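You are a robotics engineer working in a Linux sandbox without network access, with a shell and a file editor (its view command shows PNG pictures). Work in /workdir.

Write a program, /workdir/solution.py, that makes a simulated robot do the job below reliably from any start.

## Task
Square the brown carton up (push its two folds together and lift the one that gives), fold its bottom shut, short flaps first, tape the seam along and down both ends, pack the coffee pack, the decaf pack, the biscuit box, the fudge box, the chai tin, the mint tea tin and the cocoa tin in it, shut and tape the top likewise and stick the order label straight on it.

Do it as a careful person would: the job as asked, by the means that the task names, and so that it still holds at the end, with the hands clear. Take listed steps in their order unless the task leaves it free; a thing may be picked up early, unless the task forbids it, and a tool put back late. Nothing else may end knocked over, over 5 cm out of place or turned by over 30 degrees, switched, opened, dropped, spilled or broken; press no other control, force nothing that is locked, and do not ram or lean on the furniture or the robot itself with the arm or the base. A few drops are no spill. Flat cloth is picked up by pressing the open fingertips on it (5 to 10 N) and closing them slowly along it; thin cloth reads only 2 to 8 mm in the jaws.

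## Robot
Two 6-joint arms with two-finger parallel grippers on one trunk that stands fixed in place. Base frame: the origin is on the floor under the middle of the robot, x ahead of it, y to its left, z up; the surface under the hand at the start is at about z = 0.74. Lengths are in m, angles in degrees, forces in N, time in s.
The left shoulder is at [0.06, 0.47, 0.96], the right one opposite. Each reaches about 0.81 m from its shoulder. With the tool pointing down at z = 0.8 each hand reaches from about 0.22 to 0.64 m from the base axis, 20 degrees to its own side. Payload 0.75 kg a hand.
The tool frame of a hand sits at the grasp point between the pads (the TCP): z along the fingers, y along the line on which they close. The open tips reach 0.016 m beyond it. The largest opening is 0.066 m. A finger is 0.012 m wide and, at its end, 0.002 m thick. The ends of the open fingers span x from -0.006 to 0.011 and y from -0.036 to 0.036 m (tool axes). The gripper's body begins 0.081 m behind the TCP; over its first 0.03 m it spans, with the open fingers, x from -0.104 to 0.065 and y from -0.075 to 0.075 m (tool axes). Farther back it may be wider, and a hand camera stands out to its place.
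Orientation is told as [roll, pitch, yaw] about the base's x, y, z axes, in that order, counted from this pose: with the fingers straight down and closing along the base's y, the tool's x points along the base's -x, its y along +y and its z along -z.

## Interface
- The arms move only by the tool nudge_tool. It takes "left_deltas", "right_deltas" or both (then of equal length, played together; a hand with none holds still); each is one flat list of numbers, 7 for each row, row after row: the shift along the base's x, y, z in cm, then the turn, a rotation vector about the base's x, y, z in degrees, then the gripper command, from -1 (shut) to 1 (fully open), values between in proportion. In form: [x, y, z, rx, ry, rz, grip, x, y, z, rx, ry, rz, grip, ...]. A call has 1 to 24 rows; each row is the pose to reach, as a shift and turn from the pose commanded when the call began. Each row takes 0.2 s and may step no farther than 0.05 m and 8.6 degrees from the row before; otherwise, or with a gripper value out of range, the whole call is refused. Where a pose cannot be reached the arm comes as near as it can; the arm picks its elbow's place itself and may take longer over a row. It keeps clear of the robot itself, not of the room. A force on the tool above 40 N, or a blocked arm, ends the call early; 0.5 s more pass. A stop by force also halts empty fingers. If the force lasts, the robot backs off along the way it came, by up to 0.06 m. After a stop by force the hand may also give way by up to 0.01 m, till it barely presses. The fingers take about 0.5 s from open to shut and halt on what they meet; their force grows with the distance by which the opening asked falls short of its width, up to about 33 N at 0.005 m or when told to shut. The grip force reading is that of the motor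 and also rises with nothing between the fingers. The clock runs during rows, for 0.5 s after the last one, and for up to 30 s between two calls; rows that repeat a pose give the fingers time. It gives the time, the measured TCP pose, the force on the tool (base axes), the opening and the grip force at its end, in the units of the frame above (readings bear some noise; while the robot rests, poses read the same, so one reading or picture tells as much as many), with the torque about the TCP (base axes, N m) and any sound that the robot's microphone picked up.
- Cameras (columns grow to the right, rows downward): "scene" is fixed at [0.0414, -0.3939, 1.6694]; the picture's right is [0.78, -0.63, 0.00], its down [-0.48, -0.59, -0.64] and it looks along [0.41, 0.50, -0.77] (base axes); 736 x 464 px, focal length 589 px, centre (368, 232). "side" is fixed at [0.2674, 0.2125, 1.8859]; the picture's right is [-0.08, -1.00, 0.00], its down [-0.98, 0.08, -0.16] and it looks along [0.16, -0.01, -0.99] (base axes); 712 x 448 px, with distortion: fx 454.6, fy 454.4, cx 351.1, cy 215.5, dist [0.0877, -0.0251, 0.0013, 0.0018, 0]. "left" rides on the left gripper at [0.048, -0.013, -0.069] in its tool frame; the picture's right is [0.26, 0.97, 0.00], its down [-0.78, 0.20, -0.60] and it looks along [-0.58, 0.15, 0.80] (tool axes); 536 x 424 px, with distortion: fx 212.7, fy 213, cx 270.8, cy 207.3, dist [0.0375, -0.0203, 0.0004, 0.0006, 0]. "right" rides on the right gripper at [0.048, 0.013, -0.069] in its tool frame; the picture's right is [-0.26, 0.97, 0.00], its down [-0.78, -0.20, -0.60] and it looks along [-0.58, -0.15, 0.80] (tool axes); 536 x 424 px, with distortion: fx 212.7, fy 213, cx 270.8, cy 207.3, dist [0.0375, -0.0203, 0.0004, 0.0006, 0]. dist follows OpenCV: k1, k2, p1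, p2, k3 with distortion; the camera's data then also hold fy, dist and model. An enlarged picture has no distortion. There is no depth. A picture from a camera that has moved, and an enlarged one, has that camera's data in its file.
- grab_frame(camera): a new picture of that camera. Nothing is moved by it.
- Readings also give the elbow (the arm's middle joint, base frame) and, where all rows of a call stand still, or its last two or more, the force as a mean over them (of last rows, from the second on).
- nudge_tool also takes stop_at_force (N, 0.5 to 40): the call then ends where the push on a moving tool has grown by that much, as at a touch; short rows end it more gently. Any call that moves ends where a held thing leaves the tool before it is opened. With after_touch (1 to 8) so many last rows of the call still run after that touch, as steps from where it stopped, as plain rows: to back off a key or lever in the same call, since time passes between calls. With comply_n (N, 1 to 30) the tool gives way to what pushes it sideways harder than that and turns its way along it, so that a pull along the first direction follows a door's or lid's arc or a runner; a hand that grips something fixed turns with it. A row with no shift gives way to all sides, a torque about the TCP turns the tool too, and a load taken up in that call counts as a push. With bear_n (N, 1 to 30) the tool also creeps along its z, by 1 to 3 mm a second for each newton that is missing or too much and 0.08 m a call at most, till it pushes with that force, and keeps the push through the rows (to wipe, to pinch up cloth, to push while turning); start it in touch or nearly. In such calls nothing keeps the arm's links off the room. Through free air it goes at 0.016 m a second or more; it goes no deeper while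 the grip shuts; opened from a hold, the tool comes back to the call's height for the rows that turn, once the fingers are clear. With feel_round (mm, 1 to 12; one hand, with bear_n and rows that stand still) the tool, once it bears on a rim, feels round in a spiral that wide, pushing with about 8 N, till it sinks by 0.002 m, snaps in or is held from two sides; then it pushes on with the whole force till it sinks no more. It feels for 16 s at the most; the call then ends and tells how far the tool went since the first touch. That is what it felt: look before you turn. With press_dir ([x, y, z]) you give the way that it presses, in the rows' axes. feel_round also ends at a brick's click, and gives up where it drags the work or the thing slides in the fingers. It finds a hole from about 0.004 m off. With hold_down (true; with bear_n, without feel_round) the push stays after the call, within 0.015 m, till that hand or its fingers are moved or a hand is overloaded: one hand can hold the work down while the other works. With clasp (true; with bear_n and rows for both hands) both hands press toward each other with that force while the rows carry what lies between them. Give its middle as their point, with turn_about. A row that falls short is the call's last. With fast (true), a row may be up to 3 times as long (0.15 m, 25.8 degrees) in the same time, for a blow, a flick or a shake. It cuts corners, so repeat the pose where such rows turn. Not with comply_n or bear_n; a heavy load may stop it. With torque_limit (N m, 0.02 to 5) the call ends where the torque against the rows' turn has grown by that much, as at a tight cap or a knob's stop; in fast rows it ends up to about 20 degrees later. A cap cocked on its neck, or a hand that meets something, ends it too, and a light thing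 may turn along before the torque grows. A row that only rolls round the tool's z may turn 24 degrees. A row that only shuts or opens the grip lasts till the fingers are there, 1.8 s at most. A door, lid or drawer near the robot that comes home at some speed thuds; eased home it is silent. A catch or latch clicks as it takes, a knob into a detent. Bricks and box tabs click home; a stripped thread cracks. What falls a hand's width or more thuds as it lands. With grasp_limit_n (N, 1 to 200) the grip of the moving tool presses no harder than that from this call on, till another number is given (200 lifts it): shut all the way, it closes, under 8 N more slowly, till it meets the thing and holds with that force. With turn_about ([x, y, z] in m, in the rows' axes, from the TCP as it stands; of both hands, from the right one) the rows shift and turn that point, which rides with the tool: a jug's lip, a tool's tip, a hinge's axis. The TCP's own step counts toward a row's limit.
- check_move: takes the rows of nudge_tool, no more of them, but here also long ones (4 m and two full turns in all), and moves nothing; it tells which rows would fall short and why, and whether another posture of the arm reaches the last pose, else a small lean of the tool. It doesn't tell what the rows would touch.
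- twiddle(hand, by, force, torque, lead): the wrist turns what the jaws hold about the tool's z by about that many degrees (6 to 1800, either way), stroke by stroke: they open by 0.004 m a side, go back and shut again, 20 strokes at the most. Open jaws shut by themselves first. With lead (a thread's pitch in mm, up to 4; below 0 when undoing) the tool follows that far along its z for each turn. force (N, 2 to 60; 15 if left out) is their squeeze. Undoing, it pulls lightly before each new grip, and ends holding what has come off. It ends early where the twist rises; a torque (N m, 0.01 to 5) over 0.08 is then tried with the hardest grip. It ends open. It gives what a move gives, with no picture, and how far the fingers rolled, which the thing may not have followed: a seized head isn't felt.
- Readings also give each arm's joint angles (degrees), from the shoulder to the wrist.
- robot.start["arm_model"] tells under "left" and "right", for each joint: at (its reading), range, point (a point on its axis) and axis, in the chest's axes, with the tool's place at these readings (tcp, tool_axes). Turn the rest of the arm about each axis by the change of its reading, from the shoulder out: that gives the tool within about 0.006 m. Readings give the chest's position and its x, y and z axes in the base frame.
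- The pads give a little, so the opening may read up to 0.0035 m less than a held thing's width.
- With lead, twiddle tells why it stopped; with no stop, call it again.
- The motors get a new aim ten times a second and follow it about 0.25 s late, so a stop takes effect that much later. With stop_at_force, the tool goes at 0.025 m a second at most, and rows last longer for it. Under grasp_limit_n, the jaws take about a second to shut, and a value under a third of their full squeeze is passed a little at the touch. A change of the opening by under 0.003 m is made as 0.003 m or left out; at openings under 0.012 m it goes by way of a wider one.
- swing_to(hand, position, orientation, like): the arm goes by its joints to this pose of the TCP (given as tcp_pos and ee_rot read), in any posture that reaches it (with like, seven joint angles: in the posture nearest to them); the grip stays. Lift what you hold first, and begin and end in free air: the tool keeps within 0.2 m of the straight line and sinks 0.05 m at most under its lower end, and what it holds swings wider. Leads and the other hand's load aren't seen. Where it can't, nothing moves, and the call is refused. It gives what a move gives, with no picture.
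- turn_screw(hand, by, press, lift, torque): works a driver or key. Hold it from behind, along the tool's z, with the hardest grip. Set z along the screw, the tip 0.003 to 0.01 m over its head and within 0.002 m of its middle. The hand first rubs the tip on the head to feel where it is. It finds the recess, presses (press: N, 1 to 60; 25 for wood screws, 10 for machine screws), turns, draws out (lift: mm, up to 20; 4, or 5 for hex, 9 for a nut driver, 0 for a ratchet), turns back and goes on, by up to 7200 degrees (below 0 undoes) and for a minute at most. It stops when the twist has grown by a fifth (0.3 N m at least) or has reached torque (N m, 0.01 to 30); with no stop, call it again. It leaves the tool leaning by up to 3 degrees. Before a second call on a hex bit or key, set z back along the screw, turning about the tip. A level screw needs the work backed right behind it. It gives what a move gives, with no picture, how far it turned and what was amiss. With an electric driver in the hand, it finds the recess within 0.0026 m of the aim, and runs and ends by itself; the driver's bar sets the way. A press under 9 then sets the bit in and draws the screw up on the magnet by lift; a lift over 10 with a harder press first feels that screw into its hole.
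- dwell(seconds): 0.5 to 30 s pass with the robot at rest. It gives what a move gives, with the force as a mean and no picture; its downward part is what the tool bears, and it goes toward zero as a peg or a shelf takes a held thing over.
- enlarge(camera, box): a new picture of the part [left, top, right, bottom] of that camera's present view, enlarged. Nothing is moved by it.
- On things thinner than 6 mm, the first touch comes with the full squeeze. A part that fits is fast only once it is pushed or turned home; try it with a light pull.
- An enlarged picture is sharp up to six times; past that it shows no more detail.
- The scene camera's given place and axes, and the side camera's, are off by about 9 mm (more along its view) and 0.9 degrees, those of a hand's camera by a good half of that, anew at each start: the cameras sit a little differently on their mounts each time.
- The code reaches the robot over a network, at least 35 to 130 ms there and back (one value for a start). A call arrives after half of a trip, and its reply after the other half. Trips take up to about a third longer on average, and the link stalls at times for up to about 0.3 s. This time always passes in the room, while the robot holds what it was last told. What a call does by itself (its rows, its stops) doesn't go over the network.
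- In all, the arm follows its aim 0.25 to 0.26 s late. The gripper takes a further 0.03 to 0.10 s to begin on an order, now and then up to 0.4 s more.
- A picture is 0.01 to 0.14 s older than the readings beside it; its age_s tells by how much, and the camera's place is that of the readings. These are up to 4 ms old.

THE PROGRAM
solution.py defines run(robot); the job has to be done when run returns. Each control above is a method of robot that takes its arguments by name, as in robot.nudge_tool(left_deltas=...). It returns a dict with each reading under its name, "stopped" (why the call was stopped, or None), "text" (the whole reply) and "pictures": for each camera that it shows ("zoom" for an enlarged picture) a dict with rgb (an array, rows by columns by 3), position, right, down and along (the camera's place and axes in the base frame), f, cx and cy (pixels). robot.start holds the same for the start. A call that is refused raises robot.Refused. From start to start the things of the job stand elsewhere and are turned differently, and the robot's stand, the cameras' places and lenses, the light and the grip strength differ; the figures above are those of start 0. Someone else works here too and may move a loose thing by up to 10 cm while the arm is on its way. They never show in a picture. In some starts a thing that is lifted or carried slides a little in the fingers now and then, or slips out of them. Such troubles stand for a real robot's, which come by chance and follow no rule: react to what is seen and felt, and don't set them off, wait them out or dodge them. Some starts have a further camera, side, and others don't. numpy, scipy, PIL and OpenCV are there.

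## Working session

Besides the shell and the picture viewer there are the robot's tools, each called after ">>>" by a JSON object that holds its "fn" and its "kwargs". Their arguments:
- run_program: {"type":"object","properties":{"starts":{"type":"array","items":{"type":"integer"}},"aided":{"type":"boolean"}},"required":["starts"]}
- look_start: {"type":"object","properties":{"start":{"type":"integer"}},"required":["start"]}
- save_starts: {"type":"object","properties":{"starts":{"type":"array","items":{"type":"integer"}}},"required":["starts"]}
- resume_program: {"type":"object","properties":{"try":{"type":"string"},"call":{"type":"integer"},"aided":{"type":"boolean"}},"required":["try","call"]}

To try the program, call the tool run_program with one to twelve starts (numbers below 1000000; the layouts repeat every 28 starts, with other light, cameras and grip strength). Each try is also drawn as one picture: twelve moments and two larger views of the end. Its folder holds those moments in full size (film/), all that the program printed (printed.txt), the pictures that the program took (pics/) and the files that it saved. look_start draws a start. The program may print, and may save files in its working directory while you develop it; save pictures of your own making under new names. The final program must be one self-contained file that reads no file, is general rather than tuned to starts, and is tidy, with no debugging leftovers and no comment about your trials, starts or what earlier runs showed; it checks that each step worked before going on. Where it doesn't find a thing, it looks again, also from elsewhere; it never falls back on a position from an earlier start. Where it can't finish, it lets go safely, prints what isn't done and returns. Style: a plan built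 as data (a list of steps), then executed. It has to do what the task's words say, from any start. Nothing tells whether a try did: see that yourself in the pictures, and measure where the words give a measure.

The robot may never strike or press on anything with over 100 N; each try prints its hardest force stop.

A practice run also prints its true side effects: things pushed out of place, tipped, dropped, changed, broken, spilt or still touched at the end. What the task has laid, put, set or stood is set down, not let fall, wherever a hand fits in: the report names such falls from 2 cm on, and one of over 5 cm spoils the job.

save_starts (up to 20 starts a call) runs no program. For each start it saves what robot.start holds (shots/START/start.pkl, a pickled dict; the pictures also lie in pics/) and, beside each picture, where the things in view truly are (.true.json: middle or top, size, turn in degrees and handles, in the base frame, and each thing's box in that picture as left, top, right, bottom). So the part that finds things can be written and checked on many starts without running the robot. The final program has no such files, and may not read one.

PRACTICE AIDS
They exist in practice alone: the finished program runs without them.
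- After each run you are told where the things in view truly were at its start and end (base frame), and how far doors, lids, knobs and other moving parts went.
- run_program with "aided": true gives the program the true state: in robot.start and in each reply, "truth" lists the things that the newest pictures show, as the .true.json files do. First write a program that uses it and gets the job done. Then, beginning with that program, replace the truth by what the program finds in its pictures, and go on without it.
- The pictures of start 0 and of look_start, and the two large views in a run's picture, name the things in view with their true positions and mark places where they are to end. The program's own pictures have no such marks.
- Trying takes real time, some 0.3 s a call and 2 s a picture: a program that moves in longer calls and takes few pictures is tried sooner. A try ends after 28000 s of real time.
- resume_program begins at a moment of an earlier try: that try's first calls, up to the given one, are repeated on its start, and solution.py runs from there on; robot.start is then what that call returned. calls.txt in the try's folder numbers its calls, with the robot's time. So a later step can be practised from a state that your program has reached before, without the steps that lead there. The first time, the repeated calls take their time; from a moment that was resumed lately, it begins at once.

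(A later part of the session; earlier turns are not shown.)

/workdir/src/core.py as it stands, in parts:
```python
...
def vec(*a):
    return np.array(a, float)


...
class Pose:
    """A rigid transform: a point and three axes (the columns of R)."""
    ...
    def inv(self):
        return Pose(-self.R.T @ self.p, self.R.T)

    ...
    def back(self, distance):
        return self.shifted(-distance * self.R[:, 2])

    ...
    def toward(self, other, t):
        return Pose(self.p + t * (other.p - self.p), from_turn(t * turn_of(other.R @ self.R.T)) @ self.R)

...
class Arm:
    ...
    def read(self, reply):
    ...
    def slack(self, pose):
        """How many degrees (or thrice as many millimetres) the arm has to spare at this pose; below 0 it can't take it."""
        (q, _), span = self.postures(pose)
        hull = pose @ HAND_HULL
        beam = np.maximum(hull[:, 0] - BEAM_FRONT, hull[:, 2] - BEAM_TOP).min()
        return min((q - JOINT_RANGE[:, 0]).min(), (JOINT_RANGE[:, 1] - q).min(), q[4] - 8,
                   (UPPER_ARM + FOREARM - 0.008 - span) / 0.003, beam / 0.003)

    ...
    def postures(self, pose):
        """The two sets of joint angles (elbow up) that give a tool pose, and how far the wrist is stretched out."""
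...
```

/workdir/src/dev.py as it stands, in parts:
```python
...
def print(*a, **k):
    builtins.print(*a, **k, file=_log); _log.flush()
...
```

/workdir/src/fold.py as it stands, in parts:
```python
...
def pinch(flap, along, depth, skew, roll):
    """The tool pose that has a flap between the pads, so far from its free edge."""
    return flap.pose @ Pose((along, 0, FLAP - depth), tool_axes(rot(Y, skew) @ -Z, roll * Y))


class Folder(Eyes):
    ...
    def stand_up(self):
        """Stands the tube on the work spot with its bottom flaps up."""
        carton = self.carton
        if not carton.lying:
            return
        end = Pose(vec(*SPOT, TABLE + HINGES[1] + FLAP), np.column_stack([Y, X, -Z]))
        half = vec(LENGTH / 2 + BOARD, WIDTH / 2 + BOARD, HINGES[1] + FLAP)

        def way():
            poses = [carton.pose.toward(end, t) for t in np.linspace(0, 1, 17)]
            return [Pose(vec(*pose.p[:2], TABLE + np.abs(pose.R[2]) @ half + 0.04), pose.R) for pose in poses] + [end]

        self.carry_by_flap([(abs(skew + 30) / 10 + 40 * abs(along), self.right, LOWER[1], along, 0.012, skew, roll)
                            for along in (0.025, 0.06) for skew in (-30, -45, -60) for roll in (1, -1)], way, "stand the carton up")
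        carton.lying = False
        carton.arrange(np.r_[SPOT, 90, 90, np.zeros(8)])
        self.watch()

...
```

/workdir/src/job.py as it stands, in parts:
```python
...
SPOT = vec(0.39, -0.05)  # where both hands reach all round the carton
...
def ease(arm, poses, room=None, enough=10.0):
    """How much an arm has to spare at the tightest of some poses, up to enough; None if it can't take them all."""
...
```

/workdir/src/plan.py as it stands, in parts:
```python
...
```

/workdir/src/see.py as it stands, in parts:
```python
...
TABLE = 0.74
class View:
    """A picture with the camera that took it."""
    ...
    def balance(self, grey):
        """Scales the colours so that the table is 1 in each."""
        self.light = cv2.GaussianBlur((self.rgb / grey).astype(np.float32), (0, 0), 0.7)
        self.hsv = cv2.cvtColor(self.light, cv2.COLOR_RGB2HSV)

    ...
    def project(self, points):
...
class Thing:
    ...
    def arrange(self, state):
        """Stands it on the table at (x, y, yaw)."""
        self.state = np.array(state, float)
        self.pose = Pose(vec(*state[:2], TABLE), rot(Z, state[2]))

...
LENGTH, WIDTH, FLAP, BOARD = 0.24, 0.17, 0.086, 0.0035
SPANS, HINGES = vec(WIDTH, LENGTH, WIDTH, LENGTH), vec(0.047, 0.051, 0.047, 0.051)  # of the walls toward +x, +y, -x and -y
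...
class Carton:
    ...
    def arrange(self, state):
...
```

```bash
        rig.settle(*self.arms, within=0.003)
        sweep(np.linspace(first(), most, 14), lambda fold: np.interp(fold, [0, 70], [0, 6.5]))
        rig.wait(8)
        sweep(np.linspace(most - 15, most / 2, 5), lambda fold: np.interp(fold, [most / 2 + 15, most - 15], [0, 3]))
        rig.follow({arm: [arm.aim.shifted(0.14 * Z)] for arm in self.arms})
        carton.expect(SHORT, 0.61 * most)
        self.watch()
        if carton.state[SHORT].min() <= least:
            raise Failed("a short flap doesn't stay down")

    def trap_short(self):
        """Wedges the springy short flaps down and folds one long flap over them, which then keeps them in."""
        rig, left, right, carton = self.rig, self.left, self.right, self.carton
        if carton.state[LONG[0]] > 30:
            return
        wedge = lambda: carton.top @ fingertip(vec(0.052, 0.015, -0.008), rot(Y, -20) @ tool_axes(lean(12, 90), -X), -0.034)

        def hand(fold):
            pose = max((fingertip(vec(0.097, (WIDTH + BOARD) / 2, 0.055), tool_axes(lean(45, 180), roll * Y)) for roll in (1, -1)), key=lambda p: p.R[2, 0])
            return carton.top @ pose.turned(X, fold, Y * (WIDTH + BOARD) / 2)

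        first = lambda: hand(carton.state[LONG[0]])
        self.approach(carton, lambda: ({left: [wedge().shifted(0.14 * Z)], right: [first().back(0.08), first().back(0.06)]}, None))
        rig.follow({left: [wedge().shifted(0.06 * Z)], right: [first()]}, speed=0.08, grips={right: jaws(0.033)})
        if rig.grip(right, 0, grasp_limit_n=200) < 0.0008:
            raise Failed("the flap isn't between the fingers")
        rig.push(left, wedge(), load=-3 * Z)
        rig.push(right, *map(hand, (10, 20, 30, 45)), load=-4 * Z, spin=25)
        rig.push(left, wedge().shifted(0.14 * Z), wedge().shifted(0.15 * Z + 0.1 * Y), speed=0.12)
        rig.push(right, hand(55), hand(70), load=-4 * Z, spin=25)
        rig.wait(4)
        rig.push(right, hand(55), hand(40), spin=25)
        rig.grip(right, 0.033, hold=2)
        rig.move(right, hand(40).back(0.07))
        carton.expect(LONG[0], 40)
        self.watch()
        if carton.state[LONG[0]] <= 25:
            raise Failed("the long flap doesn't stay over the short ones")

    def fold_long(self):
        """Folds both long flaps shut; the left hand stays on them, a finger on each."""
        rig, left, right, carton = self.rig, self.left, self.right, self.carton

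        def hand(arm, share, off=0.0):
            first = carton.state[LONG[arm is right]]
            fold = max(min(first, 0) + share, min(share, 15) + min(first, 40) - 5)
            point, normal = on_flap(carton.top, arm.side * Y, X * (-0.027 if arm is left else -0.05), min(fold, 90), np.interp(fold, [0, 45], [0.076, 0.064]), off)
            axes = carton.top.R @ tool_axes(lean(45 if arm is left else 52, -90 * arm.side), -X)
            return fingertip(point, axes, -0.033 * (arm is left)), normal * np.clip(0.2 + share / 20, 0, 1)

        self.approach(carton, lambda: ({arm: [hand(arm, 0, 0.04)[0].shifted(0.04 * Z)] for arm in self.arms}, None))
        rig.follow({arm: [arm.aim] * 2 + [hand(arm, 0, 0.014)[0]] for arm in self.arms}, grips={right: -1}, grasp_limit_n=200)
        rig.settle(left, right, within=0.003)
        shares = np.linspace(0, 90 - min(0, *carton.state[LONG]), 10)
        rig.follow({arm: [hand(arm, share)[0] for share in shares] for arm in self.arms}, speed=0.06, touching=self.arms,
                   loads={arm: [-7 * hand(arm, share)[1] for share in shares] for arm in self.arms})
        pivot = left.aim @ vec(0.0025, -0.033, 0.016)
        way = [left.aim.turned(carton.top.R[:, 1], 7, pivot).turned(Z, turn, pivot) for turn in (0, 13, 26, 38)] + [left.aim.turned(Z, 38, pivot)]
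        rig.push(left, *way, load=np.outer([-7, -7, -7, -7, -15], Z), spin=25)
        self.holding = left.aim
        rig.move(right, right.aim.shifted(0.015 * Z), right.aim.back(0.12).shifted(0.03 * Z))
        carton.expect(UPPER, 90)
        self.watch(right)
        if carton.state[LONG].min() < 80:
            raise Failed("a long flap isn't held down")

    def turn_over(self):
        """Takes the carton between two fingertips below its middle, so that it swings over as it is lifted, and sets it down."""
        rig, carton = self.rig, self.carton
        if carton.state[LOWER].min() > 80:
            return

        def hand(arm, x, height, roll, off=0.0):
            along = lean(79, -90 * arm.side)
            axes = tool_axes(along, rot(along, roll * arm.side) @ (-arm.side * X))
            return carton.pose @ fingertip(vec(x, arm.side * (WIDTH / 2 + BOARD + off), TABLE + height - carton.pose.p[2]), axes)

        def go(*way, force=6.0, **options):
            rig.follow({arm: [hand(arm, *point) for point in way] for arm in self.arms}, speed=0.1, touching=self.arms,
                       loads={arm: -arm.side * force * carton.pose.R[:, 1] for arm in self.arms}, **options)

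        self.approach(carton, lambda: ({arm: [hand(arm, 0.012, 0.15, 55, 0.06)] for arm in self.arms}, None))
        rig.follow({arm: [arm.aim] * 3 + [hand(arm, 0.012, 0.101, 55, 0.012)] for arm in self.arms}, grips=dict.fromkeys(self.arms, -1), grasp_limit_n=200)
        rig.settle(*self.arms)
        go((0.012, 0.101, 55), hold=1)
        go((0.012, 0.21, 55))
        go((0.027, 0.21, 125), (0.042, 0.21, 170))
        go((0.042, 0.15, 170), hold=4)
        go((0.002, 0.12, 170), (-0.018, 0.0905, 170))
        go((-0.018, 0.0905, 170, 0.005), (-0.018, 0.11, 170, 0.04), (-0.018, 0.16, 170, 0.06), force=0.0)
        carton.expect(LOWER + UPPER, [90] * 4 + [0] * 4)
        if self.taped_share(self.watch()) > 0.5:
            carton.expect(LOWER + UPPER, [0] * 4 + [90] * 4)
            raise Failed("the carton didn't turn over")

    def taped_share(self, views):
        """The share of the upper seam that shows tape."""
        seam = self.carton.top @ np.array([[x, 0, BOARD / 2] for x in np.linspace(-0.11, 0.11, 23)])
        return float(np.mean(np.any([view.sees(seam) & view.at(TAPE.mask(view), view.project(seam)) for view in views], 0)))
EOF
cat > src/plan.py <<'EOF'
# ---------------------------------------------------------------- the plan

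class Job(Folder):
    def let_go(self):
        """Opens the hands and draws them back from whatever they are at."""
        for arm in self.arms:
            self.rig.grip(arm, max(0.04, arm.opening), grasp_limit_n=200)
            ways = [[arm.aim.back(0.05).shifted(0.03 * Z)], [arm.aim.shifted(0.06 * Z)], [arm.aim.back(0.04)]]
            self.rig.move(arm, *next((way for way in ways if ease(arm, way)), [arm.aim]), speed=0.1)


# stages, each a list of steps; a stage in which a step fails is begun again
PLAN = [
    ("find the things", [(Job.survey,)]),
    ("square the carton up", [(Job.square,)]),
    ("stand it up", [(Job.stand_up,)]),
    ("fold the bottom's short flaps", [(Job.shift, 90, 0.02), (Job.fold_short, 150, (45, 0), 70)]),
    ("shut and tape the bottom", [(Job.shift, -18, 0.02), (Job.fold_long,)]),
]
TRIES = 3


def do_stage(job, name, steps):
    for attempt in range(TRIES):
        try:
            if attempt:
                job.let_go()
                job.watch()
            for step, *arguments in steps:
                step(job, *arguments)
            return True
        except (Failed, job.rig.robot.Refused) as trouble:
            print("%s: %s" % (name, trouble))
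    return False


def run(robot):
    job = Job(robot)
    for done, (name, steps) in enumerate(PLAN):
        if not do_stage(job, name, steps):
            print("Not done: " + "; ".join(name for name, _ in PLAN[done:]))
            break
EOF
cat > src/dev.py <<'EOF'
# ================================================================ DEV
import time, pickle, builtins, os, glob, traceback
from PIL import Image
np.set_printoptions(precision=4, suppress=True, linewidth=200)
_log = open('log.txt', 'w')
def print(*a, **k):
    builtins.print(*a, **k, file=_log); _log.flush()
def ints(v): return '(' + ','.join(str(int(round(x))) for x in v) + ')'
class Quit(Exception): pass
D = dict(truth={}, n=0, job=None, verbose=False)
def now(): return D['job'].rig.reply.get('time', -1)
def st(tag='', who='lr'):
    s = '   %s t=%.1f' % (tag, now())
    for a in D['job'].arms:
        if a.name[0] in who: s += ' | %s p%s e%s r%.1f F%s o%.1f' % (a.name[0], ints(1000*a.pose.p), ints(1000*(a.pose.p - a.aim.p)), a.pose.gap(a.aim)[1], ints(a.force), 1000*a.opening)
    print(s)
class Spy:
    def __init__(self, robot): self.robot, self.start, self.Refused = robot, robot.start, robot.Refused
    def __getattr__(self, k): return getattr(self.robot, k)
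    def grab_frame(self, camera):
        r = self.robot.grab_frame(camera=camera); D['truth'] = {t['name']: t for t in r.get('truth') or []}; D.setdefault('all', {}).update(D['truth']); D['shot'] = r
        return r
def snap(cam='scene', name=None, at=None, size=0.45):
    robot = D['job'].rig.robot; r = robot.grab_frame(cam); p = r['pictures'][cam]
    if at is not None:
        v = View(p); c = v.project(at)[0]; h = size / 2 * v.K[0, 0] / norm(v.pose.p - at); H, W = v.rgb.shape[:2]
        p = robot.enlarge(camera=cam, box=[int(b) for b in (max(0, c[0] - h * 1.5), max(0, c[1] - h), min(W, c[0] + h * 1.5), min(H, c[1] + h))])['pictures']['zoom']
    Image.fromarray(p['rgb']).save('%s.png' % (name or 's%04d' % now()))
def true_box(T=None):
    from scipy.optimize import least_squares
    T={k.replace('brown carton ',''):t for k,t in (T or D['truth']).items() if 'pivot' in t}
    if len(T)<2: return None
    phi=[t['now'] if k!='back wall' else 180-t['now'] for k,t in T.items() if 'wall' in k]
    def model(phi):
        c,s=math.cos(math.radians(phi)),math.sin(math.radians(phi)); u=vec(-c,s,0); n=vec(s,c,0); m={}
        for e,sg in (('bottom',-1),('top',1)):
            m['front %s flap'%e]=(-0.085*u+vec(0,-0.00175,0.051*sg),-sg*X); m['back %s flap'%e]=(0.085*u+vec(0,0.00175,0.051*sg),sg*X)
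            m['right %s flap'%e]=(-0.12*X-0.00175*n+0.047*sg*Z,sg*u); m['left %s flap'%e]=(0.12*X+0.00175*n+0.047*sg*Z,-sg*u)
        m['right wall']=(-0.12*X-0.085*u,-Z); m['back wall']=(-0.12*X+0.085*u,-Z); m['left wall']=(0.12*X+0.085*u,-Z)
        return m
    def res(x):
        P=Pose(x[:3],from_turn(x[3:6])); m=model(x[6])
        return np.concatenate([np.r_[P@m[k][0]-t['pivot'],0.05*(P.R@m[k][1]-t['axis'])] for k,t in T.items()]+[[(x[6]-p)*0.01 for p in phi],[(x[6]-90)*1e-5]])
    best=None
    for r in ([70,70,70],[0,0,0],[170,0,0],[0,170,0],[0,0,170],[120,120,0]):
        b=least_squares(res,np.r_[0.45,0,0.85,r,90]); best=b if best is None or b.cost<best.cost else best
        if best.cost<1e-5: break
    x=best.x
    return Pose(x[:3],from_turn(x[3:6])),x[6],{k.replace(' bottom flap','B').replace(' top flap','T'):round(t['now']) for k,t in T.items() if 'flap' in k}
def box_line(T=None):
    c=D['job'].carton; b=true_box(T); s='est %s y%.0f sh%.0f U%s'%(ints(1000*c.pose.p),c.state[2],c.state[3],ints(c.state[8:]))
    if b:
        B,phi,fl=b; hd=lambda P: math.degrees(math.atan2(P.R[1,0],P.R[0,0]))
        s+=' | err%s %.1f up%s phi%.0f '%(ints(1000*(c.pose.p-B.p)),wrap(hd(c.pose)-hd(B),180),ints(10*B.R[:,2]),phi)+' '.join(sorted('%s%s=%d'%(k[0],k[-1],v) for k,v in fl.items() if abs(v)>2))
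    return s
def thing_line(t):
    tr=next((v for k,v in D.get('all',{}).items() if k.endswith(t.name)),None)
    if t.pose is None: return t.name[:4]+' none'
    return '%s%s'%(t.name[:4],ints([*(1000*(t.state[:2]-tr['centre'][:2])),wrap(t.state[2]-tr['yaw'],t.period)])+('T%d'%tr['tilt'] if tr.get('tilt',0)>3 else '') if tr else '?')
def keep(views, tag):
    D['n'] += 1
    job=D['job']
    pickle.dump(dict(views=[dict(jpg=cv2.imencode('.png',v.rgb)[1],pose=(v.pose.p,v.pose.R),K=v.K,dist=v.dist,arm=v.arm.name,grey=v.arm.grey,clear=np.packbits(v.clear),tool=(v.arm.pose.p,v.arm.pose.R)) for v in views],
        carton=(job.carton.state,job.carton.lying),things={t.name:t.state for t in job.things},truth=D.get('all'),fresh=D['truth']),open('v%04d_%s.pkl'%(now(),tag),'wb'))
def wrapm(cls, name, after=None, before=None):
    if not hasattr(cls,name): return
    f=getattr(cls,name)
    def g(self,*a,**k):
        if before: before(self,*a,**k)
        r=f(self,*a,**k)
        if after: after(self,r,*a,**k)
        return r
    g.__name__=name; setattr(cls,name,g)
_refine,_match=refine,match
def refine(views,thing,*a,**k):
    r=_refine(views,thing,*a,**k); D['q']=r; D['views']=views; return r
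def match(views,thing,*a,**k):
    before=thing.state; r=_match(views,thing,*a,**k); D['m']=r; D['views']=views; D['moved']=thing.state-before; return r
_look=Rig.look
def _look2(self,arm):
    v=_look(self,arm); D.setdefault('recent',[]).append(D['truth']); return v
Rig.look=_look2
def merged(n):
    T={}
    for t in D['recent'][-n:]: T.update(t)
    return T
wrapm(Eyes,'watch',lambda j,r,*a:(print('   watch t=%.0f m%.2f q%.2f n%d'%(now(),D['m'],D['q'],len(r)),box_line(merged(len(a) or 2))),keep(r,'watch')))
def _conf(j,r,t,views):
    if t is j.carton:
        if not r or D['verbose']: print('   confirm',r,'m%.2f'%D['m'],ints(D['moved'][:3]*vec(1000,1000,1)),box_line(merged(len(views))))
    else: print('   confirm',r,'q%.2f'%D['q'],thing_line(t))
    keep(views,'confirm')
wrapm(Eyes,'confirm',_conf)
wrapm(Eyes,'pick_out',lambda j,r,t,v,a:(print('   pick_out',r,'q%.2f'%D.get('q',0),thing_line(t)),len(v)<5 and keep(v,'pick')))
wrapm(Eyes,'survey',lambda j,r:print('   ',*[thing_line(t) for t in j.things],box_line(D['all'])))
_take = Rig.take
def _take2(self, reply):
    extra = [l for l in reply['text'].split('\n') if not l.startswith(('time:', 'left_', 'right_', 'chest')) and 'joints allow' not in l and 'stops so far' not in l and l!='heard: rip']
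    if extra: print('  >> t=%.1f' % reply.get('time', -1), ' / '.join(extra)[:170])
    _take(self, reply)
    if D['verbose']>1: st()
Rig.take = _take2
def flat(v):
    return ('Pose',v.p,v.R) if isinstance(v,Pose) else v
def unflat(v):
    return Pose(v[1],v[2]) if isinstance(v,tuple) and len(v)==3 and isinstance(v[0],str) and v[0]=='Pose' else v
def plain(o): return {k:flat(v) for k,v in vars(o).items() if isinstance(v,(Pose,np.ndarray,int,float,bool,str,type(None),np.floating,np.bool_))}
def save(job,where):
    d=dict(where=where,job=plain(job),arms=[plain(a) for a in job.arms],things=[plain(t) for t in job.things],carton=plain(job.carton),truth=D.get('all'))
    pickle.dump(d,open('/workdir/states/%s_%07.1f.pkl'%(os.getpid(),now()),'wb'))
def restore(job):
    t=job.rig.robot.start['time']; best=None
    if t<1: return (0,0)
    for f in sorted(glob.glob('/workdir/states/*.pkl'),key=os.path.getmtime):
        dt=t-float(f.split('_')[-1][:-4])
        if -25<dt<25:
            d=pickle.load(open(f,'rb')); e=sum(np.abs(s['joints']-a.joints).sum() for s,a in zip(d['arms'],job.arms))+0.02*abs(dt)
            if best is None or e<=best[0]+0.01: best=(e,d)
    print('resume',best and (round(best[0],2),best[1]['where']))
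    d=best[1]; D['all']=d['truth'] or {}
    for o,s in zip([job,job.carton,*job.arms,*job.things],[d['job'],d['carton'],*d['arms'],*d['things']]): vars(o).update({k:unflat(v) for k,v in s.items()})
    job.carton.arrange(job.carton.state)
    for a in job.arms: a.read(job.rig.reply)
    return d['where']
def run(robot):
    job=D['job']=Job(Spy(robot)); first=restore(job); t0=time.time(); fails=0
    def logged(i,j,step):
        def f(job,*a):
            if D.get('skip',0)>j: return
            D['skip']=0
            if STOP and (i,j)>=STOP: save(job,(i,j)); print('STEP %d.%d stop t=%.1f'%(i,j,now())); snap('scene','end',job.carton.pose.p); raise Quit()
            save(job,(i,j)); print('STEP %d.%d %s %s t=%.1f'%(i,j,step.__name__,a[0] if a else '',now()))
            try: step(job,*a)
            except Failed as e:
                st('FAILED'); snap('scene',None,job.carton.pose.p if job.carton.pose else vec(0.4,0,0.8),0.6); job.carton.pose and print('   ',box_line())
                if 'views' in D: keep(D['views'],'fail')
                D['fails']=D.get('fails',0)+1
                if D['fails']>MOST_FAILS: print('quit:',e); raise Quit()
                raise
        return f
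    try:
        D['skip']=first[1]
        if 'experiment' in globals(): return experiment(job)
        for i,(name,steps) in enumerate(PLAN):
            if i>=first[0] and not do_stage(job,name,[(logged(i,j,getattr(Job,s[0].__name__)),*s[1:]) for j,s in enumerate(steps)]): print('NOT DONE',name); break
        else:
            print('ALL DONE t=%.0f real %.0f'%(now(),time.time()-t0)); save(job,(len(PLAN),0)); snap('scene','end',job.carton.pose.p)
    except Quit: pass
    except Exception: print(traceback.format_exc())
EOF
cat > build.sh <<'EOF'
#!/bin/bash
# build.sh [final] : concatenates the sources into solution.py
cd /workdir; F="core see calib rig job fold tape pack label plan"; [ "$1" != final ] && F="$F dev opts"
for f in $F; do [ -f src/$f.py ] && { cat src/$f.py; echo; echo; }; done | sed -e :a -e '/^\n*$/{$d;N;ba' -e '}' > solution.py; python3 -m py_compile solution.py
EOF
echo 'STOP=None; MOST_FAILS=0; D["verbose"]=1' > src/opts.py; rm states/*; ./build.sh
cat > logs.sh <<'EOF'
#!/bin/bash
# logs.sh n [grep-v pattern]: logs of the last n runs, with call numbers for the steps
cd /workdir; for R in $(ls -d runs/* | sort -t/ -k2 -n | tail -${1:-1}); do echo "== $R"; python3 - $R "${2:-^$}" <<'PY'
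import sys,re
R=sys.argv[1]
try: calls=[(int(l.split()[0]),float(l.split()[1])) for l in open(R+'/calls.txt') if l[0].isdigit()]
except Exception: calls=[]
for l in open(R+'/log.txt'):
    l=l.rstrip()
    if re.search(sys.argv[2],l): continue
    m=re.match(r'(STEP|ALL).* t=([\d.]+)',l)
    if m and calls: l+=' call %d'%min(calls,key=lambda c:abs(c[1]-float(m[2])))[0]
    print(l[:260])
PY
done
EOF
chmod +x logs.sh; python3 - <<'EOF'
exec(open('/workdir/solution.py').read().split('# ====')[0])
c=Carton(); c.arrange(np.r_[0.4,-0.05,0,90,np.zeros(8)]); print(c.pose.p)
p=pinch(c.pieces[LOWER[1]],0.025,0.012,-30,1); q=c.pose.inv()@p; print(q.p,q.R[:,2],q.R[:,1])
c.arrange(np.r_[0.4,-0.05,0,2,np.zeros(8)]); print(c.pose.p, c.corners.reshape(-1,3).min(0), c.corners.reshape(-1,3).max(0))
print(vec(0, -0.117, 0.0065) - WIDTH * rot(X, -45) @ Y, unit(LENGTH * Y + WIDTH * rot(X, -45) @ Y))
EOF
```

```text
[ 0.4    -0.05    0.8285]
[-0.025    0.08675 -0.125  ] [-0.5        0.         0.8660254] [0. 1. 0.]
[ 0.4        -0.13494822  0.74658647] [ 0.263      -0.34345538  0.74174893] [0.537      0.07355894 0.75142401]
[ 0.         -0.23720815  0.12670815] [ 0.          0.94857361 -0.31655664]
```

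```bash
cd /workdir; sed -i 's/abs(skew + 30) \/ 10/skew \/ 10/; s/for skew in (-30, -45, -60)/for skew in (30, 45, 60)/' src/fold.py; ./build.sh
```

```text
(no output)
```

>>> {"fn": "run_program", "kwargs": {"starts": [0,8,6], "aided": true}}

```text
start 0: the program ran to its end; ended at 179 s after 94 calls; force stops 0; side effects: tp carton back bottom is still touched; tp carton front bottom is still touched; picture: runs/113_start0/film.png
truly, at the start (base frame, m): brown carton middle [0.45, 0.115, 0.742], turned -90.0 degrees; coffee pack middle [0.34, 0.4, 0.757], turned 113.0 degrees; brown carton inside top [0.405, 0.115, 0.828], turned -90.0 degrees; decaf pack middle [0.501, 0.296, 0.757], turned -92.0 degrees; biscuit box middle [0.618, 0.315, 0.755], turned -50.0 degrees; fudge box middle [0.638, 0.139, 0.754], turned 56.0 degrees; chai tin middle [0.518, 0.513, 0.758], turned -165.0 degrees; mint tea tin middle [0.341, 0.506, 0.758], turned -32.0 degrees; cocoa tin middle [0.457, 0.405, 0.758], turned -176.0 degrees; order label middle [0.695, -0.27, 0.815], turned -90.0 degrees; brown carton back bottom flap middle [0.356, -0.055, 0.752], turned to 0.0 degrees (shut 90.0, open 0.0); brown carton front bottom flap middle [0.356, 0.115, 0.742], turned to 0.0 degrees (shut 90.0, open 0.0); brown carton left bottom flap middle [0.36, 0.15, 0.749], turned to 0.0 degrees (shut 90.0, open 0.0); brown carton back wall middle [0.45, -0.055, 0.752], turned to 178.0 degrees (shut 90.0, open 0.0); brown carton left wall middle [0.45, 0.15, 0.749], turned to 2.0 degrees (shut 90.0, open 0.0); brown carton right wall middle [0.45, -0.09, 0.745], turned to 2.0 degrees (shut 90.0, open 0.0)
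truly, at the end (base frame, m): brown carton middle [0.429, 0.03, 0.876], turned 162.0 degrees; coffee pack middle [0.34, 0.4, 0.757], turned 113.0 degrees; brown carton inside top [0.403, -0.053, 0.921], turned 162.0 degrees; decaf pack middle [0.505, 0.316, 0.757], turned -92.0 degrees; biscuit box middle [0.618, 0.315, 0.755], turned -50.0 degrees; fudge box middle [0.638, 0.139, 0.754], turned 56.0 degrees; chai tin middle [0.518, 0.513, 0.758], turned -165.0 degrees; mint tea tin middle [0.341, 0.506, 0.758], turned -32.0 degrees; cocoa tin middle [0.457, 0.405, 0.758], turned -176.0 degrees; order label middle [0.695, -0.27, 0.815], turned -90.0 degrees; brown carton right bottom flap middle [0.324, -0.029, 0.922], turned to 92.1 degrees (shut 90.0, open 0.0); brown carton front bottom flap middle [0.416, -0.011, 0.927], turned to 90.3 degrees (shut 90.0, open 0.0); brown carton back bottom flap middle [0.383, -0.092, 0.927], turned to 90.3 degrees (shut 90.0, open 0.0); brown carton right wall middle [0.284, -0.015, 0.876], turned to 87.7 degrees (shut 90.0, open 0.0); brown carton back wall middle [0.37, -0.133, 0.876], turned to 92.3 degrees (shut 90.0, open 0.0); brown carton left bottom flap middle [0.475, -0.074, 0.921], turned to 93.5 degrees (shut 90.0, open 0.0)
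truly, parts that move: brown carton back bottom flap turns from 90 (shut) to 0 (open) degrees: 0 at the start, -0.5 to 90.3 on the way, 90.3 at the end; brown carton front bottom flap turns from 90 (shut) to 0 (open) degrees: 0 at the start, 0 to 90.4 on the way, 90.3 at the end; brown carton left bottom flap turns from 90 (shut) to 0 (open) degrees: 0 at the start, 0 to 154.6 on the way, 93.5 at the end; brown carton back wall turns from 90 (shut) to 0 (open) degrees: 178 at the start, 45 to 178 on the way, 92.3 at the end; brown carton left wall turns from 90 (shut) to 0 (open) degrees: 2 at the start, 2 to 135 on the way, 87.8 at the end; brown carton right wall turns from 90 (shut) to 0 (open) degrees: 2 at the start, 2 to 135 on the way, 87.7 at the end; brown carton back top flap turns from 90 (shut) to 0 (open) degrees: 0 at the start, 0 to 0.1 on the way, 0.1 at the end; brown carton front top flap turns from 90 (shut) to 0 (open) degrees: 0 at the start, 0 to 0 on the way, 0 at the end

start 8: the program ran to its end; ended at 88 s after 45 calls; force stops 0; side effects: none; picture: runs/113_start8/film.png
truly, at the start (base frame, m): brown carton middle [0.364, 0.062, 0.742], turned -87.0 degrees; coffee pack middle [0.424, 0.532, 0.757], turned 76.0 degrees; brown carton inside top [0.319, 0.059, 0.828], turned -87.0 degrees; decaf pack middle [0.366, 0.347, 0.757], turned -56.0 degrees; biscuit box middle [0.618, 0.391, 0.755], turned 51.0 degrees; fudge box middle [0.477, 0.355, 0.754], turned 113.0 degrees; chai tin middle [0.338, 0.448, 0.758], turned 178.0 degrees; mint tea tin middle [0.64, 0.121, 0.758], turned 126.0 degrees; cocoa tin middle [0.471, 0.25, 0.758], turned 167.0 degrees; order label middle [0.641, -0.274, 0.815], turned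 -75.0 degrees; brown carton back wall middle [0.374, -0.108, 0.752], turned to 178.0 degrees (shut 90.0, open 0.0); brown carton left wall middle [0.362, 0.097, 0.749], turned to 2.0 degrees (shut 90.0, open 0.0); brown carton front bottom flap middle [0.27, 0.056, 0.742], turned to 0.0 degrees (shut 90.0, open 0.0); brown carton left bottom flap middle [0.272, 0.092, 0.749], turned to 0.0 degrees (shut 90.0, open 0.0); brown carton back bottom flap middle [0.28, -0.113, 0.752], turned to 0.0 degrees (shut 90.0, open 0.0); brown carton front top flap middle [0.458, 0.067, 0.742], turned to 0.0 degrees (shut 90.0, open 0.0)
truly, at the end (base frame, m): brown carton middle [0.366, 0.037, 0.742], turned -87.0 degrees; coffee pack middle [0.424, 0.532, 0.757], turned 76.0 degrees; brown carton inside top [0.322, 0.034, 0.828], turned -87.0 degrees; decaf pack middle [0.366, 0.347, 0.757], turned -56.0 degrees; biscuit box middle [0.618, 0.391, 0.755], turned 51.0 degrees; fudge box middle [0.477, 0.355, 0.754], turned 113.0 degrees; chai tin middle [0.338, 0.448, 0.758], turned 178.0 degrees; mint tea tin middle [0.64, 0.121, 0.758], turned 126.0 degrees; cocoa tin middle [0.472, 0.254, 0.758], turned 170.0 degrees; order label middle [0.641, -0.274, 0.815], turned -75.0 degrees; brown carton right wall middle [0.372, -0.082, 0.829], turned to 92.3 degrees (shut 90.0, open 0.0); brown carton right bottom flap middle [0.282, -0.086, 0.829], turned to -0.0 degrees (shut 90.0, open 0.0); brown carton back wall middle [0.366, 0.044, 0.915], turned to 87.7 degrees (shut 90.0, open 0.0); brown carton right top flap middle [0.462, -0.077, 0.829], turned to -0.0 degrees (shut 90.0, open 0.0); brown carton left wall middle [0.36, 0.162, 0.829], turned to 92.3 degrees (shut 90.0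, open 0.0); brown carton back bottom flap middle [0.272, 0.039, 0.915], turned to 0.0 degrees (shut 90.0, open 0.0)
truly, parts that move: brown carton back wall turns from 90 (shut) to 0 (open) degrees: 178 at the start, 45 to 178 on the way, 87.7 at the end; brown carton left wall turns from 90 (shut) to 0 (open) degrees: 2 at the start, 2 to 135 on the way, 92.3 at the end; brown carton front bottom flap turns from 90 (shut) to 0 (open) degrees: 0 at the start, 0 to 0 on the way, 0 at the end; brown carton left bottom flap turns from 90 (shut) to 0 (open) degrees: 0 at the start, 0 to 0 on the way, 0 at the end; brown carton back bottom flap turns from 90 (shut) to 0 (open) degrees: 0 at the start, 0 to 0 on the way, 0 at the end; brown carton front top flap turns from 90 (shut) to 0 (open) degrees: 0 at the start, 0 to 0 on the way, 0 at the end; brown carton back top flap turns from 90 (shut) to 0 (open) degrees: 0 at the start, 0 to 0 on the way, 0 at the end; brown carton left top flap turns from 90 (shut) to 0 (open) degrees: 0 at the start, 0 to 1 on the way, 1 at the end

start 6: the program ran to its end; ended at 179 s after 92 calls; force stops 0; side effects: tp carton back bottom is still touched; tp carton front bottom is still touched; picture: runs/113_start6/film.png
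truly, at the start (base frame, m): brown carton middle [0.5, -0.035, 0.742], turned -90.0 degrees; coffee pack middle [0.401, 0.21, 0.757], turned 21.0 degrees; brown carton inside top [0.455, -0.035, 0.828], turned -90.0 degrees; decaf pack middle [0.561, 0.382, 0.757], turned -132.0 degrees; biscuit box middle [0.56, 0.18, 0.755], turned -88.0 degrees; fudge box middle [0.663, 0.158, 0.754], turned 84.0 degrees; chai tin middle [0.681, 0.352, 0.758], turned -111.0 degrees; mint tea tin middle [0.443, 0.369, 0.758], turned 122.0 degrees; cocoa tin middle [0.357, 0.319, 0.758], turned 59.0 degrees; order label middle [0.745, -0.42, 0.815], turned -90.0 degrees; brown carton front bottom flap middle [0.406, -0.035, 0.742], turned to 0.0 degrees (shut 90.0, open 0.0); brown carton left bottom flap middle [0.41, 0.0, 0.749], turned to 0.0 degrees (shut 90.0, open 0.0); brown carton back bottom flap middle [0.406, -0.205, 0.752], turned to 0.0 degrees (shut 90.0, open 0.0); brown carton left wall middle [0.5, 0.0, 0.749], turned to 2.0 degrees (shut 90.0, open 0.0); brown carton back wall middle [0.5, -0.205, 0.752], turned to 178.0 degrees (shut 90.0, open 0.0); brown carton left top flap middle [0.59, 0.0, 0.749], turned to 0.0 degrees (shut 90.0, open 0.0)
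truly, at the end (base frame, m): brown carton middle [0.437, 0.027, 0.876], turned 163.0 degrees; coffee pack middle [0.401, 0.21, 0.757], turned 21.0 degrees; brown carton inside top [0.411, -0.055, 0.921], turned 163.0 degrees; decaf pack middle [0.561, 0.382, 0.757], turned -132.0 degrees; biscuit box middle [0.56, 0.18, 0.755], turned -88.0 degrees; fudge box middle [0.663, 0.158, 0.754], turned 84.0 degrees; chai tin middle [0.681, 0.352, 0.758], turned -111.0 degrees; mint tea tin middle [0.443, 0.369, 0.758], turned 122.0 degrees; cocoa tin middle [0.357, 0.319, 0.758], turned 59.0 degrees; order label middle [0.745, -0.42, 0.815], turned -90.0 degrees; brown carton right bottom flap middle [0.332, -0.032, 0.922], turned to 91.9 degrees (shut 90.0, open 0.0); brown carton front bottom flap middle [0.424, -0.014, 0.927], turned to 90.3 degrees (shut 90.0, open 0.0); brown carton back bottom flap middle [0.392, -0.095, 0.927], turned to 90.3 degrees (shut 90.0, open 0.0); brown carton right wall middle [0.292, -0.018, 0.876], turned to 87.8 degrees (shut 90.0, open 0.0); brown carton back wall middle [0.379, -0.136, 0.876], turned to 92.2 degrees (shut 90.0, open 0.0); brown carton left bottom flap middle [0.484, -0.076, 0.921], turned to 93.3 degrees (shut 90.0, open 0.0)
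truly, parts that move: brown carton front bottom flap turns from 90 (shut) to 0 (open) degrees: 0 at the start, 0 to 90.3 on the way, 90.3 at the end; brown carton left bottom flap turns from 90 (shut) to 0 (open) degrees: 0 at the start, 0 to 154.7 on the way, 93.3 at the end; brown carton back bottom flap turns from 90 (shut) to 0 (open) degrees: 0 at the start, -0.7 to 90.3 on the way, 90.3 at the end; brown carton left wall turns from 90 (shut) to 0 (open) degrees: 2 at the start, 2 to 135 on the way, 88.4 at the end; brown carton back wall turns from 90 (shut) to 0 (open) degrees: 178 at the start, 45 to 178 on the way, 92.2 at the end; brown carton left top flap turns from 90 (shut) to 0 (open) degrees: 0 at the start, 0 to 0 on the way, -0 at the end; brown carton front top flap turns from 90 (shut) to 0 (open) degrees: 0 at the start, 0 to 0 on the way, 0 at the end; brown carton back top flap turns from 90 (shut) to 0 (open) degrees: 0 at the start, 0 to 0 on the way, -0 at the end
```

```bash
cd /workdir; ./logs.sh 3
```

```text
== runs/113_start0
STEP 0.0 survey  t=0.0 call 1
   pick_out True q0.97 orde(-7,-2,-90)
   pick_out True q0.92 coff(-6,1,0)
    tape(-6,-1,0) orde(-7,-2,-90) coff(-6,1,0) deca(-6,1,0) bisc(-6,1,0) fudg(-6,0,0) chai(-6,2,0) mint(-6,1,0) coco(-6,1,1) est (442,31,747) y-0 sh2 U(0,0,0,0) | err(-8,1,0) -0.0 up(10,0,0) phi2
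STEP 1.0 square  t=31.3 call 22
   confirm True m0.99 (0,0,0) est (442,31,747) y-0 sh2 U(0,0,0,0) | err(-8,1,0) -0.0 up(10,0,0) phi2
   watch t=91 m0.99 q0.76 n2 est (436,87,829) y-2 sh92 U(0,0,0,0) | err(-6,-1,0) 0.2 up(10,0,0) phi92
STEP 2.0 stand_up  t=91.3 call 42
   confirm True m0.98 (0,-2,-1) est (436,87,829) y-2 sh92 U(0,0,0,0) | err(-7,-1,0) 0.2 up(10,0,0) phi92
   watch t=116 m0.99 q0.93 n2 est (389,-40,877) y91 sh92 U(0,0,-1,1) | err(-6,0,1) 0.3 up(0,0,-10) phi88
STEP 3.0 shift 90 t=116.3 call 54
STEP 3.1 fold_short 150 t=116.3 call 54
   confirm True m0.99 (-2,0,-1) est (389,-40,877) y91 sh92 U(0,0,-1,1) | err(-6,0,1) 0.3 up(0,0,-10) phi88
   watch t=140 m0.94 q0.95 n2 est (390,-38,877) y92 sh92 U(92,0,92,1) | err(-6,-1,1) 0.3 up(0,0,-10) phi88 lB=94 rB=92
STEP 4.0 shift -18 t=140.1 call 67
   confirm True m0.86 (2,10,-1) est (390,-38,877) y92 sh92 U(92,0,92,1) | err(-6,-1,1) 0.3 up(0,0,-10) phi88 lB=94 rB=92
   watch t=159 m0.99 q0.97 n2 est (394,-51,877) y-18 sh92 U(92,-1,92,1) | err(-7,0,1) -0.3 up(0,0,-10) phi88 lB=94 rB=92
STEP 4.1 fold_long  t=159.1 call 79
   confirm True m0.99 (0,-2,0) est (394,-51,877) y-18 sh92 U(92,-1,92,1) | err(-7,0,1) -0.3 up(0,0,-10) phi88 lB=94 rB=92
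   watch t=178 m0.99 q0.84 n1 est (394,-53,877) y-19 sh92 U(90,89,88,91) | err(-6,-2,1) -1.4 up(0,0,-10) phi88 bB=90 fB=90 lB=94 rB=92
ALL DONE t=178 real 207 call 91
== runs/113_start6
STEP 0.0 survey  t=0.0 call 1
   pick_out True q0.94 orde(-4,0,-90)
   pick_out True q0.95 coff(-11,1,0)
    tape(-8,1,1) orde(-4,0,-90) coff(-11,1,0) deca(-11,2,1) bisc(-10,2,0) fudg(-10,2,-1) chai(-9,3,0) mint(-11,2,-3) coco(-12,0,0) est (490,-119,747) y0 sh2 U(0,0,0,0) | err(-10,1,0) 0.2 up(10,0,0) phi2
STEP 1.0 square  t=31.9 call 22
   confirm True m0.99 (-2,0,1) est (490,-119,747) y0 sh2 U(0,0,0,0) | err(-10,1,-1) 0.2 up(10,0,0) phi2
   watch t=93 m0.98 q0.91 n2 est (486,-55,829) y-1 sh91 U(0,0,0,0) | err(-10,-2,0) 0.5 up(10,0,0) phi92
STEP 2.0 stand_up  t=92.6 call 42
   confirm True m0.99 (2,5,0) est (486,-55,829) y-1 sh91 U(0,0,0,0) | err(-10,-2,0) 0.5 up(10,0,0) phi92
   watch t=116 m0.99 q0.85 n2 est (388,-42,877) y90 sh91 U(4,1,2,0) | err(-12,0,1) 0.8 up(0,0,-10) phi89
STEP 3.0 shift 90 t=115.7 call 53
STEP 3.1 fold_short 150 t=115.7 call 53
   confirm True m0.99 (-2,0,-1) est (388,-42,877) y90 sh91 U(4,1,2,0) | err(-12,0,1) 0.8 up(0,0,-10) phi89
   watch t=140 m0.95 q0.86 n2 est (389,-43,877) y90 sh92 U(92,0,92,0) | err(-11,0,1) 0.9 up(0,0,-10) phi88 lB=94 rB=92
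STEP 4.0 shift -18 t=140.4 call 66
   confirm True m0.89 (0,0,2) est (389,-43,877) y90 sh92 U(92,0,92,0) | err(-11,0,1) 0.9 up(0,0,-10) phi88 lB=94 rB=92
   watch t=160 m0.98 q0.97 n2 est (399,-55,877) y-19 sh92 U(92,1,92,-1) | err(-10,-1,1) -0.1 up(0,0,-10) phi88 lB=93 rB=92
STEP 4.1 fold_long  t=159.5 call 78
   confirm True m0.99 (0,0,0) est (399,-55,877) y-19 sh92 U(92,1,92,-1) | err(-10,-1,1) -0.1 up(0,0,-10) phi88 lB=93 rB=92
   watch t=178 m0.98 q0.86 n1 est (397,-57,877) y-18 sh91 U(86,89,90,90) | err(-11,-3,1) -1.0 up(0,0,-10) phi88 bB=90 fB=90 lB=93 rB=92
ALL DONE t=178 real 206 call 90
== runs/113_start8
STEP 0.0 survey  t=0.0 call 1
   pick_out True q0.97 orde(-3,-4,-90)
   pick_out True q0.95 coff(-1,2,0)
    tape(-2,-2,0) orde(-3,-4,-90) coff(-1,2,0) deca(-2,1,0) bisc(1,1,0) fudg(0,2,0) chai(-1,2,0) mint(0,-2,1) coco(-1,1,-1) est (367,-22,747) y3 sh2 U(0,0,0,0) | err(-2,1,0) -0.5 up(10,1,0) phi2
STEP 1.0 square  t=29.8 call 22
   confirm True m0.99 (0,0,0) est (367,-22,747) y3 sh2 U(0,0,0,0) | err(-2,1,-1) -0.4 up(10,1,0) phi2
   watch t=87 m0.99 q0.77 n2 est (365,38,829) y3 sh92 U(0,0,0,0) | err(-2,-2,0) 0.1 up(10,0,0) phi92
STEP 2.0 stand_up  t=87.1 call 41
   FAILED t=87.1 | l p(368,304,1088) e(3,-3,0) r1.0 F(2,0,-3) o66.0 | r p(360,-199,1078) e(0,0,2) r0.4 F(1,2,-4) o66.0
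    est (365,38,829) y3 sh92 U(0,0,0,0) | err(-2,-2,0) 0.0 up(10,1,0) phi92
quit: there is no way to stand the carton up
```

```bash
cd /workdir; cat > off.py <<'EOF'
import sys,pickle,json,glob,os,types,time
exec(''.join(open(f'/workdir/src/{n}.py').read()+'\n' for n in 'core see calib rig job fold tape pack label plan'.split() if os.path.exists(f'/workdir/src/{n}.py')))
from PIL import Image
np.set_printoptions(precision=4, suppress=True, linewidth=200)
def ints(v): return '(' + ','.join(str(int(round(x))) for x in v) + ')'
start=pickle.load(open('/workdir/shots/0/start.pkl','rb'))
job=Job(types.SimpleNamespace(start=start)); L,R=job.arms; rig=job.rig; carton=job.carton
def load(f):
    d=pickle.load(open(f,'rb')); V=[]
    for s in d['views']:
        v=View.__new__(View); v.rgb=cv2.imdecode(s['jpg'],1); v.pose=Pose(*s['pose']); v.K,v.dist=s['K'],s['dist']; v.size=np.array(v.rgb.shape[1::-1]); v.masks={}
        v.clear=np.unpackbits(s['clear'])[:v.size.prod()].reshape(v.size[::-1])>0; v.balance(s['grey']); v.arm=L if s['arm']=='left' else R; v.hand=Pose(*s['tool']); V.append(v)
    carton.lying=d['carton'][1]
    if d['carton'][0] is not None: carton.arrange(d['carton'][0])
    for t in job.things:
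        if d['things'][t.name] is not None and len(d['things'][t.name])==3: t.arrange(d['things'][t.name])
    return V,d
def draw(v,*things,gain=1.3):
    im=np.clip(v.rgb*gain,0,255).astype(np.uint8)
    for t in things:
        for p in t.pieces:
            for _,E in p.parts:
                for a,b,*_ in E:
                    P=p.pose@np.linspace(a,b,6)
                    if ((v.pose.inv()@P)[:,2]>0.01).all(): cv2.polylines(im,[np.int32((v.project(P)-0.5)*16)],False,(0,255,255),1,cv2.LINE_AA,4)
    return im
def sheet(ims,cols=3,scale=1.0):
    ims=list(ims); ims+=[ims[0]*0]*(-len(ims)%cols)
    Image.fromarray(cv2.resize(np.vstack([np.hstack(ims[i:i+cols]) for i in range(0,len(ims),cols)]),None,fx=scale,fy=scale,interpolation=cv2.INTER_AREA)).save('/workdir/v/a.png')
EOF
cat > u1.py <<'EOF'
from off import *
end = Pose(vec(*SPOT, TABLE + HINGES[1] + FLAP), np.column_stack([Y, X, -Z]))
half = vec(LENGTH / 2 + BOARD, WIDTH / 2 + BOARD, HINGES[1] + FLAP)
def way():
    poses = [carton.pose.toward(end, t) for t in np.linspace(0, 1, 17)]
    return [Pose(vec(*pose.p[:2], TABLE + np.abs(pose.R[2]) @ half + 0.04), pose.R) for pose in poses] + [end]
for x in (0.33,0.364,0.4):
  for y in (-0.12,0.04,0.12):
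    for yaw in (-8,3,22):
        carton.arrange(np.r_[x,y,yaw,92,np.zeros(8)]); out=[]
        for arm in (R,L):
          for along in (0.025,0.06,0.1):
            for skew in (30,45,60,75):
                for roll in (1,-1):
                    s=-arm.side; pose=pinch(carton.pieces[5],along*s,0.012,skew*s,roll); P=[p@carton.pose.inv()@pose for p in way()]
                    e=ease(arm,[pose.back(0.07)]+P+[P[-1].back(0.06)])
                    if e: out.append('%s%d/%d/%d:%d'%(arm.name[0],along*1000,skew,roll,e))
        print(x,y,yaw,*out[:9])
carton.arrange(np.r_[0.365,0.04,3,92,np.zeros(8)])
for skew in (30,45,60):
  for roll in (1,-1):
    pose=pinch(carton.pieces[5],0.025,0.012,skew,roll); P=[pose.back(0.07)]+[p@carton.pose.inv()@pose for p in way()]
    print(skew,roll,ints([R.slack(p) for p in P]),ints(R.postures(P[0])[0][0]),ints(R.postures(P[8])[0][0]))
EOF
python3 u1.py
```

```text
0.33 -0.12 -8 l25/75/-1:2 l60/75/-1:4 l100/75/-1:6
0.33 -0.12 3
0.33 -0.12 22 r25/60/1:5 r25/75/1:10 r60/60/1:9 r60/75/1:10 r100/60/1:10 r100/75/1:10
0.33 0.04 -8 l25/75/-1:2 l60/75/-1:4 l100/75/-1:6
0.33 0.04 3
0.33 0.04 22 r25/60/1:5 r25/75/1:10 r60/60/1:9 r60/75/1:10 r100/60/1:10 r100/75/1:10
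0.33 0.12 -8 l25/75/-1:2 l60/75/-1:4 l100/75/-1:6
0.33 0.12 3
0.33 0.12 22 r25/60/1:5 r25/75/1:10 r60/60/1:9 r60/75/1:10 r100/60/1:10 r100/75/1:10
0.364 -0.12 -8 l25/75/1:1 l25/75/-1:10 l60/75/-1:10 l100/75/-1:10
0.364 -0.12 3 r25/75/1:7 r60/75/1:8 r100/75/1:8
0.364 -0.12 22 r25/45/1:2 r25/45/-1:2 r25/60/1:10 r25/75/1:10 r60/45/1:6 r60/60/1:10 r60/75/1:10 r100/45/1:10 r100/60/1:10
0.364 0.04 -8 l25/75/-1:10 l60/60/-1:1 l60/75/-1:10 l100/60/-1:2 l100/75/-1:10
0.364 0.04 3 r25/75/1:7 r60/75/1:8 r100/75/1:8
0.364 0.04 22 r25/60/1:10 r25/75/1:10 r60/45/1:2 r60/45/-1:2 r60/60/1:10 r60/75/1:10 r100/45/1:10 r100/45/-1:5 r100/60/1:10
0.364 0.12 -8 l25/75/-1:10 l60/60/-1:1 l60/75/-1:10 l100/60/-1:2 l100/75/-1:10
0.364 0.12 3 r25/75/1:6 r60/75/1:8 r100/75/1:8
0.364 0.12 22 r25/60/1:10 r25/75/1:10 r60/60/1:10 r60/75/1:10 r100/60/1:10 r100/75/1:10
0.4 -0.12 -8 r25/75/1:8 r25/75/-1:1 r60/75/1:6 r100/75/1:4 l25/75/-1:10 l60/75/-1:10 l100/60/-1:3 l100/75/-1:10
0.4 -0.12 3 r25/60/1:5 r25/75/1:10 r60/60/1:6 r60/75/1:10 r100/60/1:6 r100/75/1:10 l60/75/-1:2 l100/75/-1:4
0.4 -0.12 22 r25/45/1:10 r25/45/-1:2 r25/60/1:10 r25/75/1:10 r60/45/1:10 r60/60/1:10 r60/75/1:10 r100/30/1:6 r100/45/1:10
0.4 0.04 -8 l25/60/-1:10 l25/75/-1:10 l60/60/-1:10 l60/75/-1:10 l100/60/-1:10 l100/75/-1:10
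0.4 0.04 3 r25/75/1:10 r60/75/1:10 r100/75/1:10 l25/75/-1:10 l60/75/-1:10 l100/75/1:1 l100/75/-1:10
0.4 0.04 22 r25/30/1:1 r25/30/-1:1 r25/45/1:3 r25/45/-1:3 r25/60/1:10 r25/75/1:10 r60/45/1:9 r60/45/-1:7 r60/60/1:10
0.4 0.12 -8 l25/60/-1:10 l25/75/-1:10 l60/60/-1:10 l60/75/-1:10 l100/45/1:2 l100/45/-1:2 l100/60/-1:10 l100/75/-1:10
0.4 0.12 3 r25/75/1:10 r25/75/-1:1 r60/75/1:10 r100/75/1:10 l25/75/-1:10 l60/75/-1:10 l100/75/-1:10
0.4 0.12 22 r25/30/1:1 r25/30/-1:1 r25/60/1:10 r25/75/1:10 r60/30/1:3 r60/30/-1:3 r60/45/1:1 r60/45/-1:1 r60/60/1:10
30 1 (-3,10,20,30,38,28,16,2,4,18,29,36,31,26,21,17,13,9,14) (98,32,122,-113,79,-114) (67,4,99,-47,33,171)
30 -1 (-3,10,20,30,39,33,28,25,25,27,31,36,31,26,21,17,13,9,14) (98,32,122,-113,79,66) (67,4,99,-47,33,-9)
45 1 (-3,10,20,29,27,18,10,3,3,8,15,22,29,35,32,28,24,20,25) (90,27,135,-137,76,-102) (61,0,107,-33,11,156)
45 -1 (-3,10,20,29,27,18,10,3,3,8,15,22,29,35,32,28,24,20,25) (90,27,135,-137,76,78) (61,0,107,-33,11,-24)
60 1 (-3,7,6,4,0,-3,10,6,6,10,16,22,27,33,38,38,34,30,35) (76,25,142,-166,77,-93) (53,0,112,106,14,14)
60 -1 (-3,7,6,4,0,-3,10,6,6,10,16,22,27,33,38,38,34,30,35) (76,25,142,-166,77,87) (53,0,112,106,14,-166)
```

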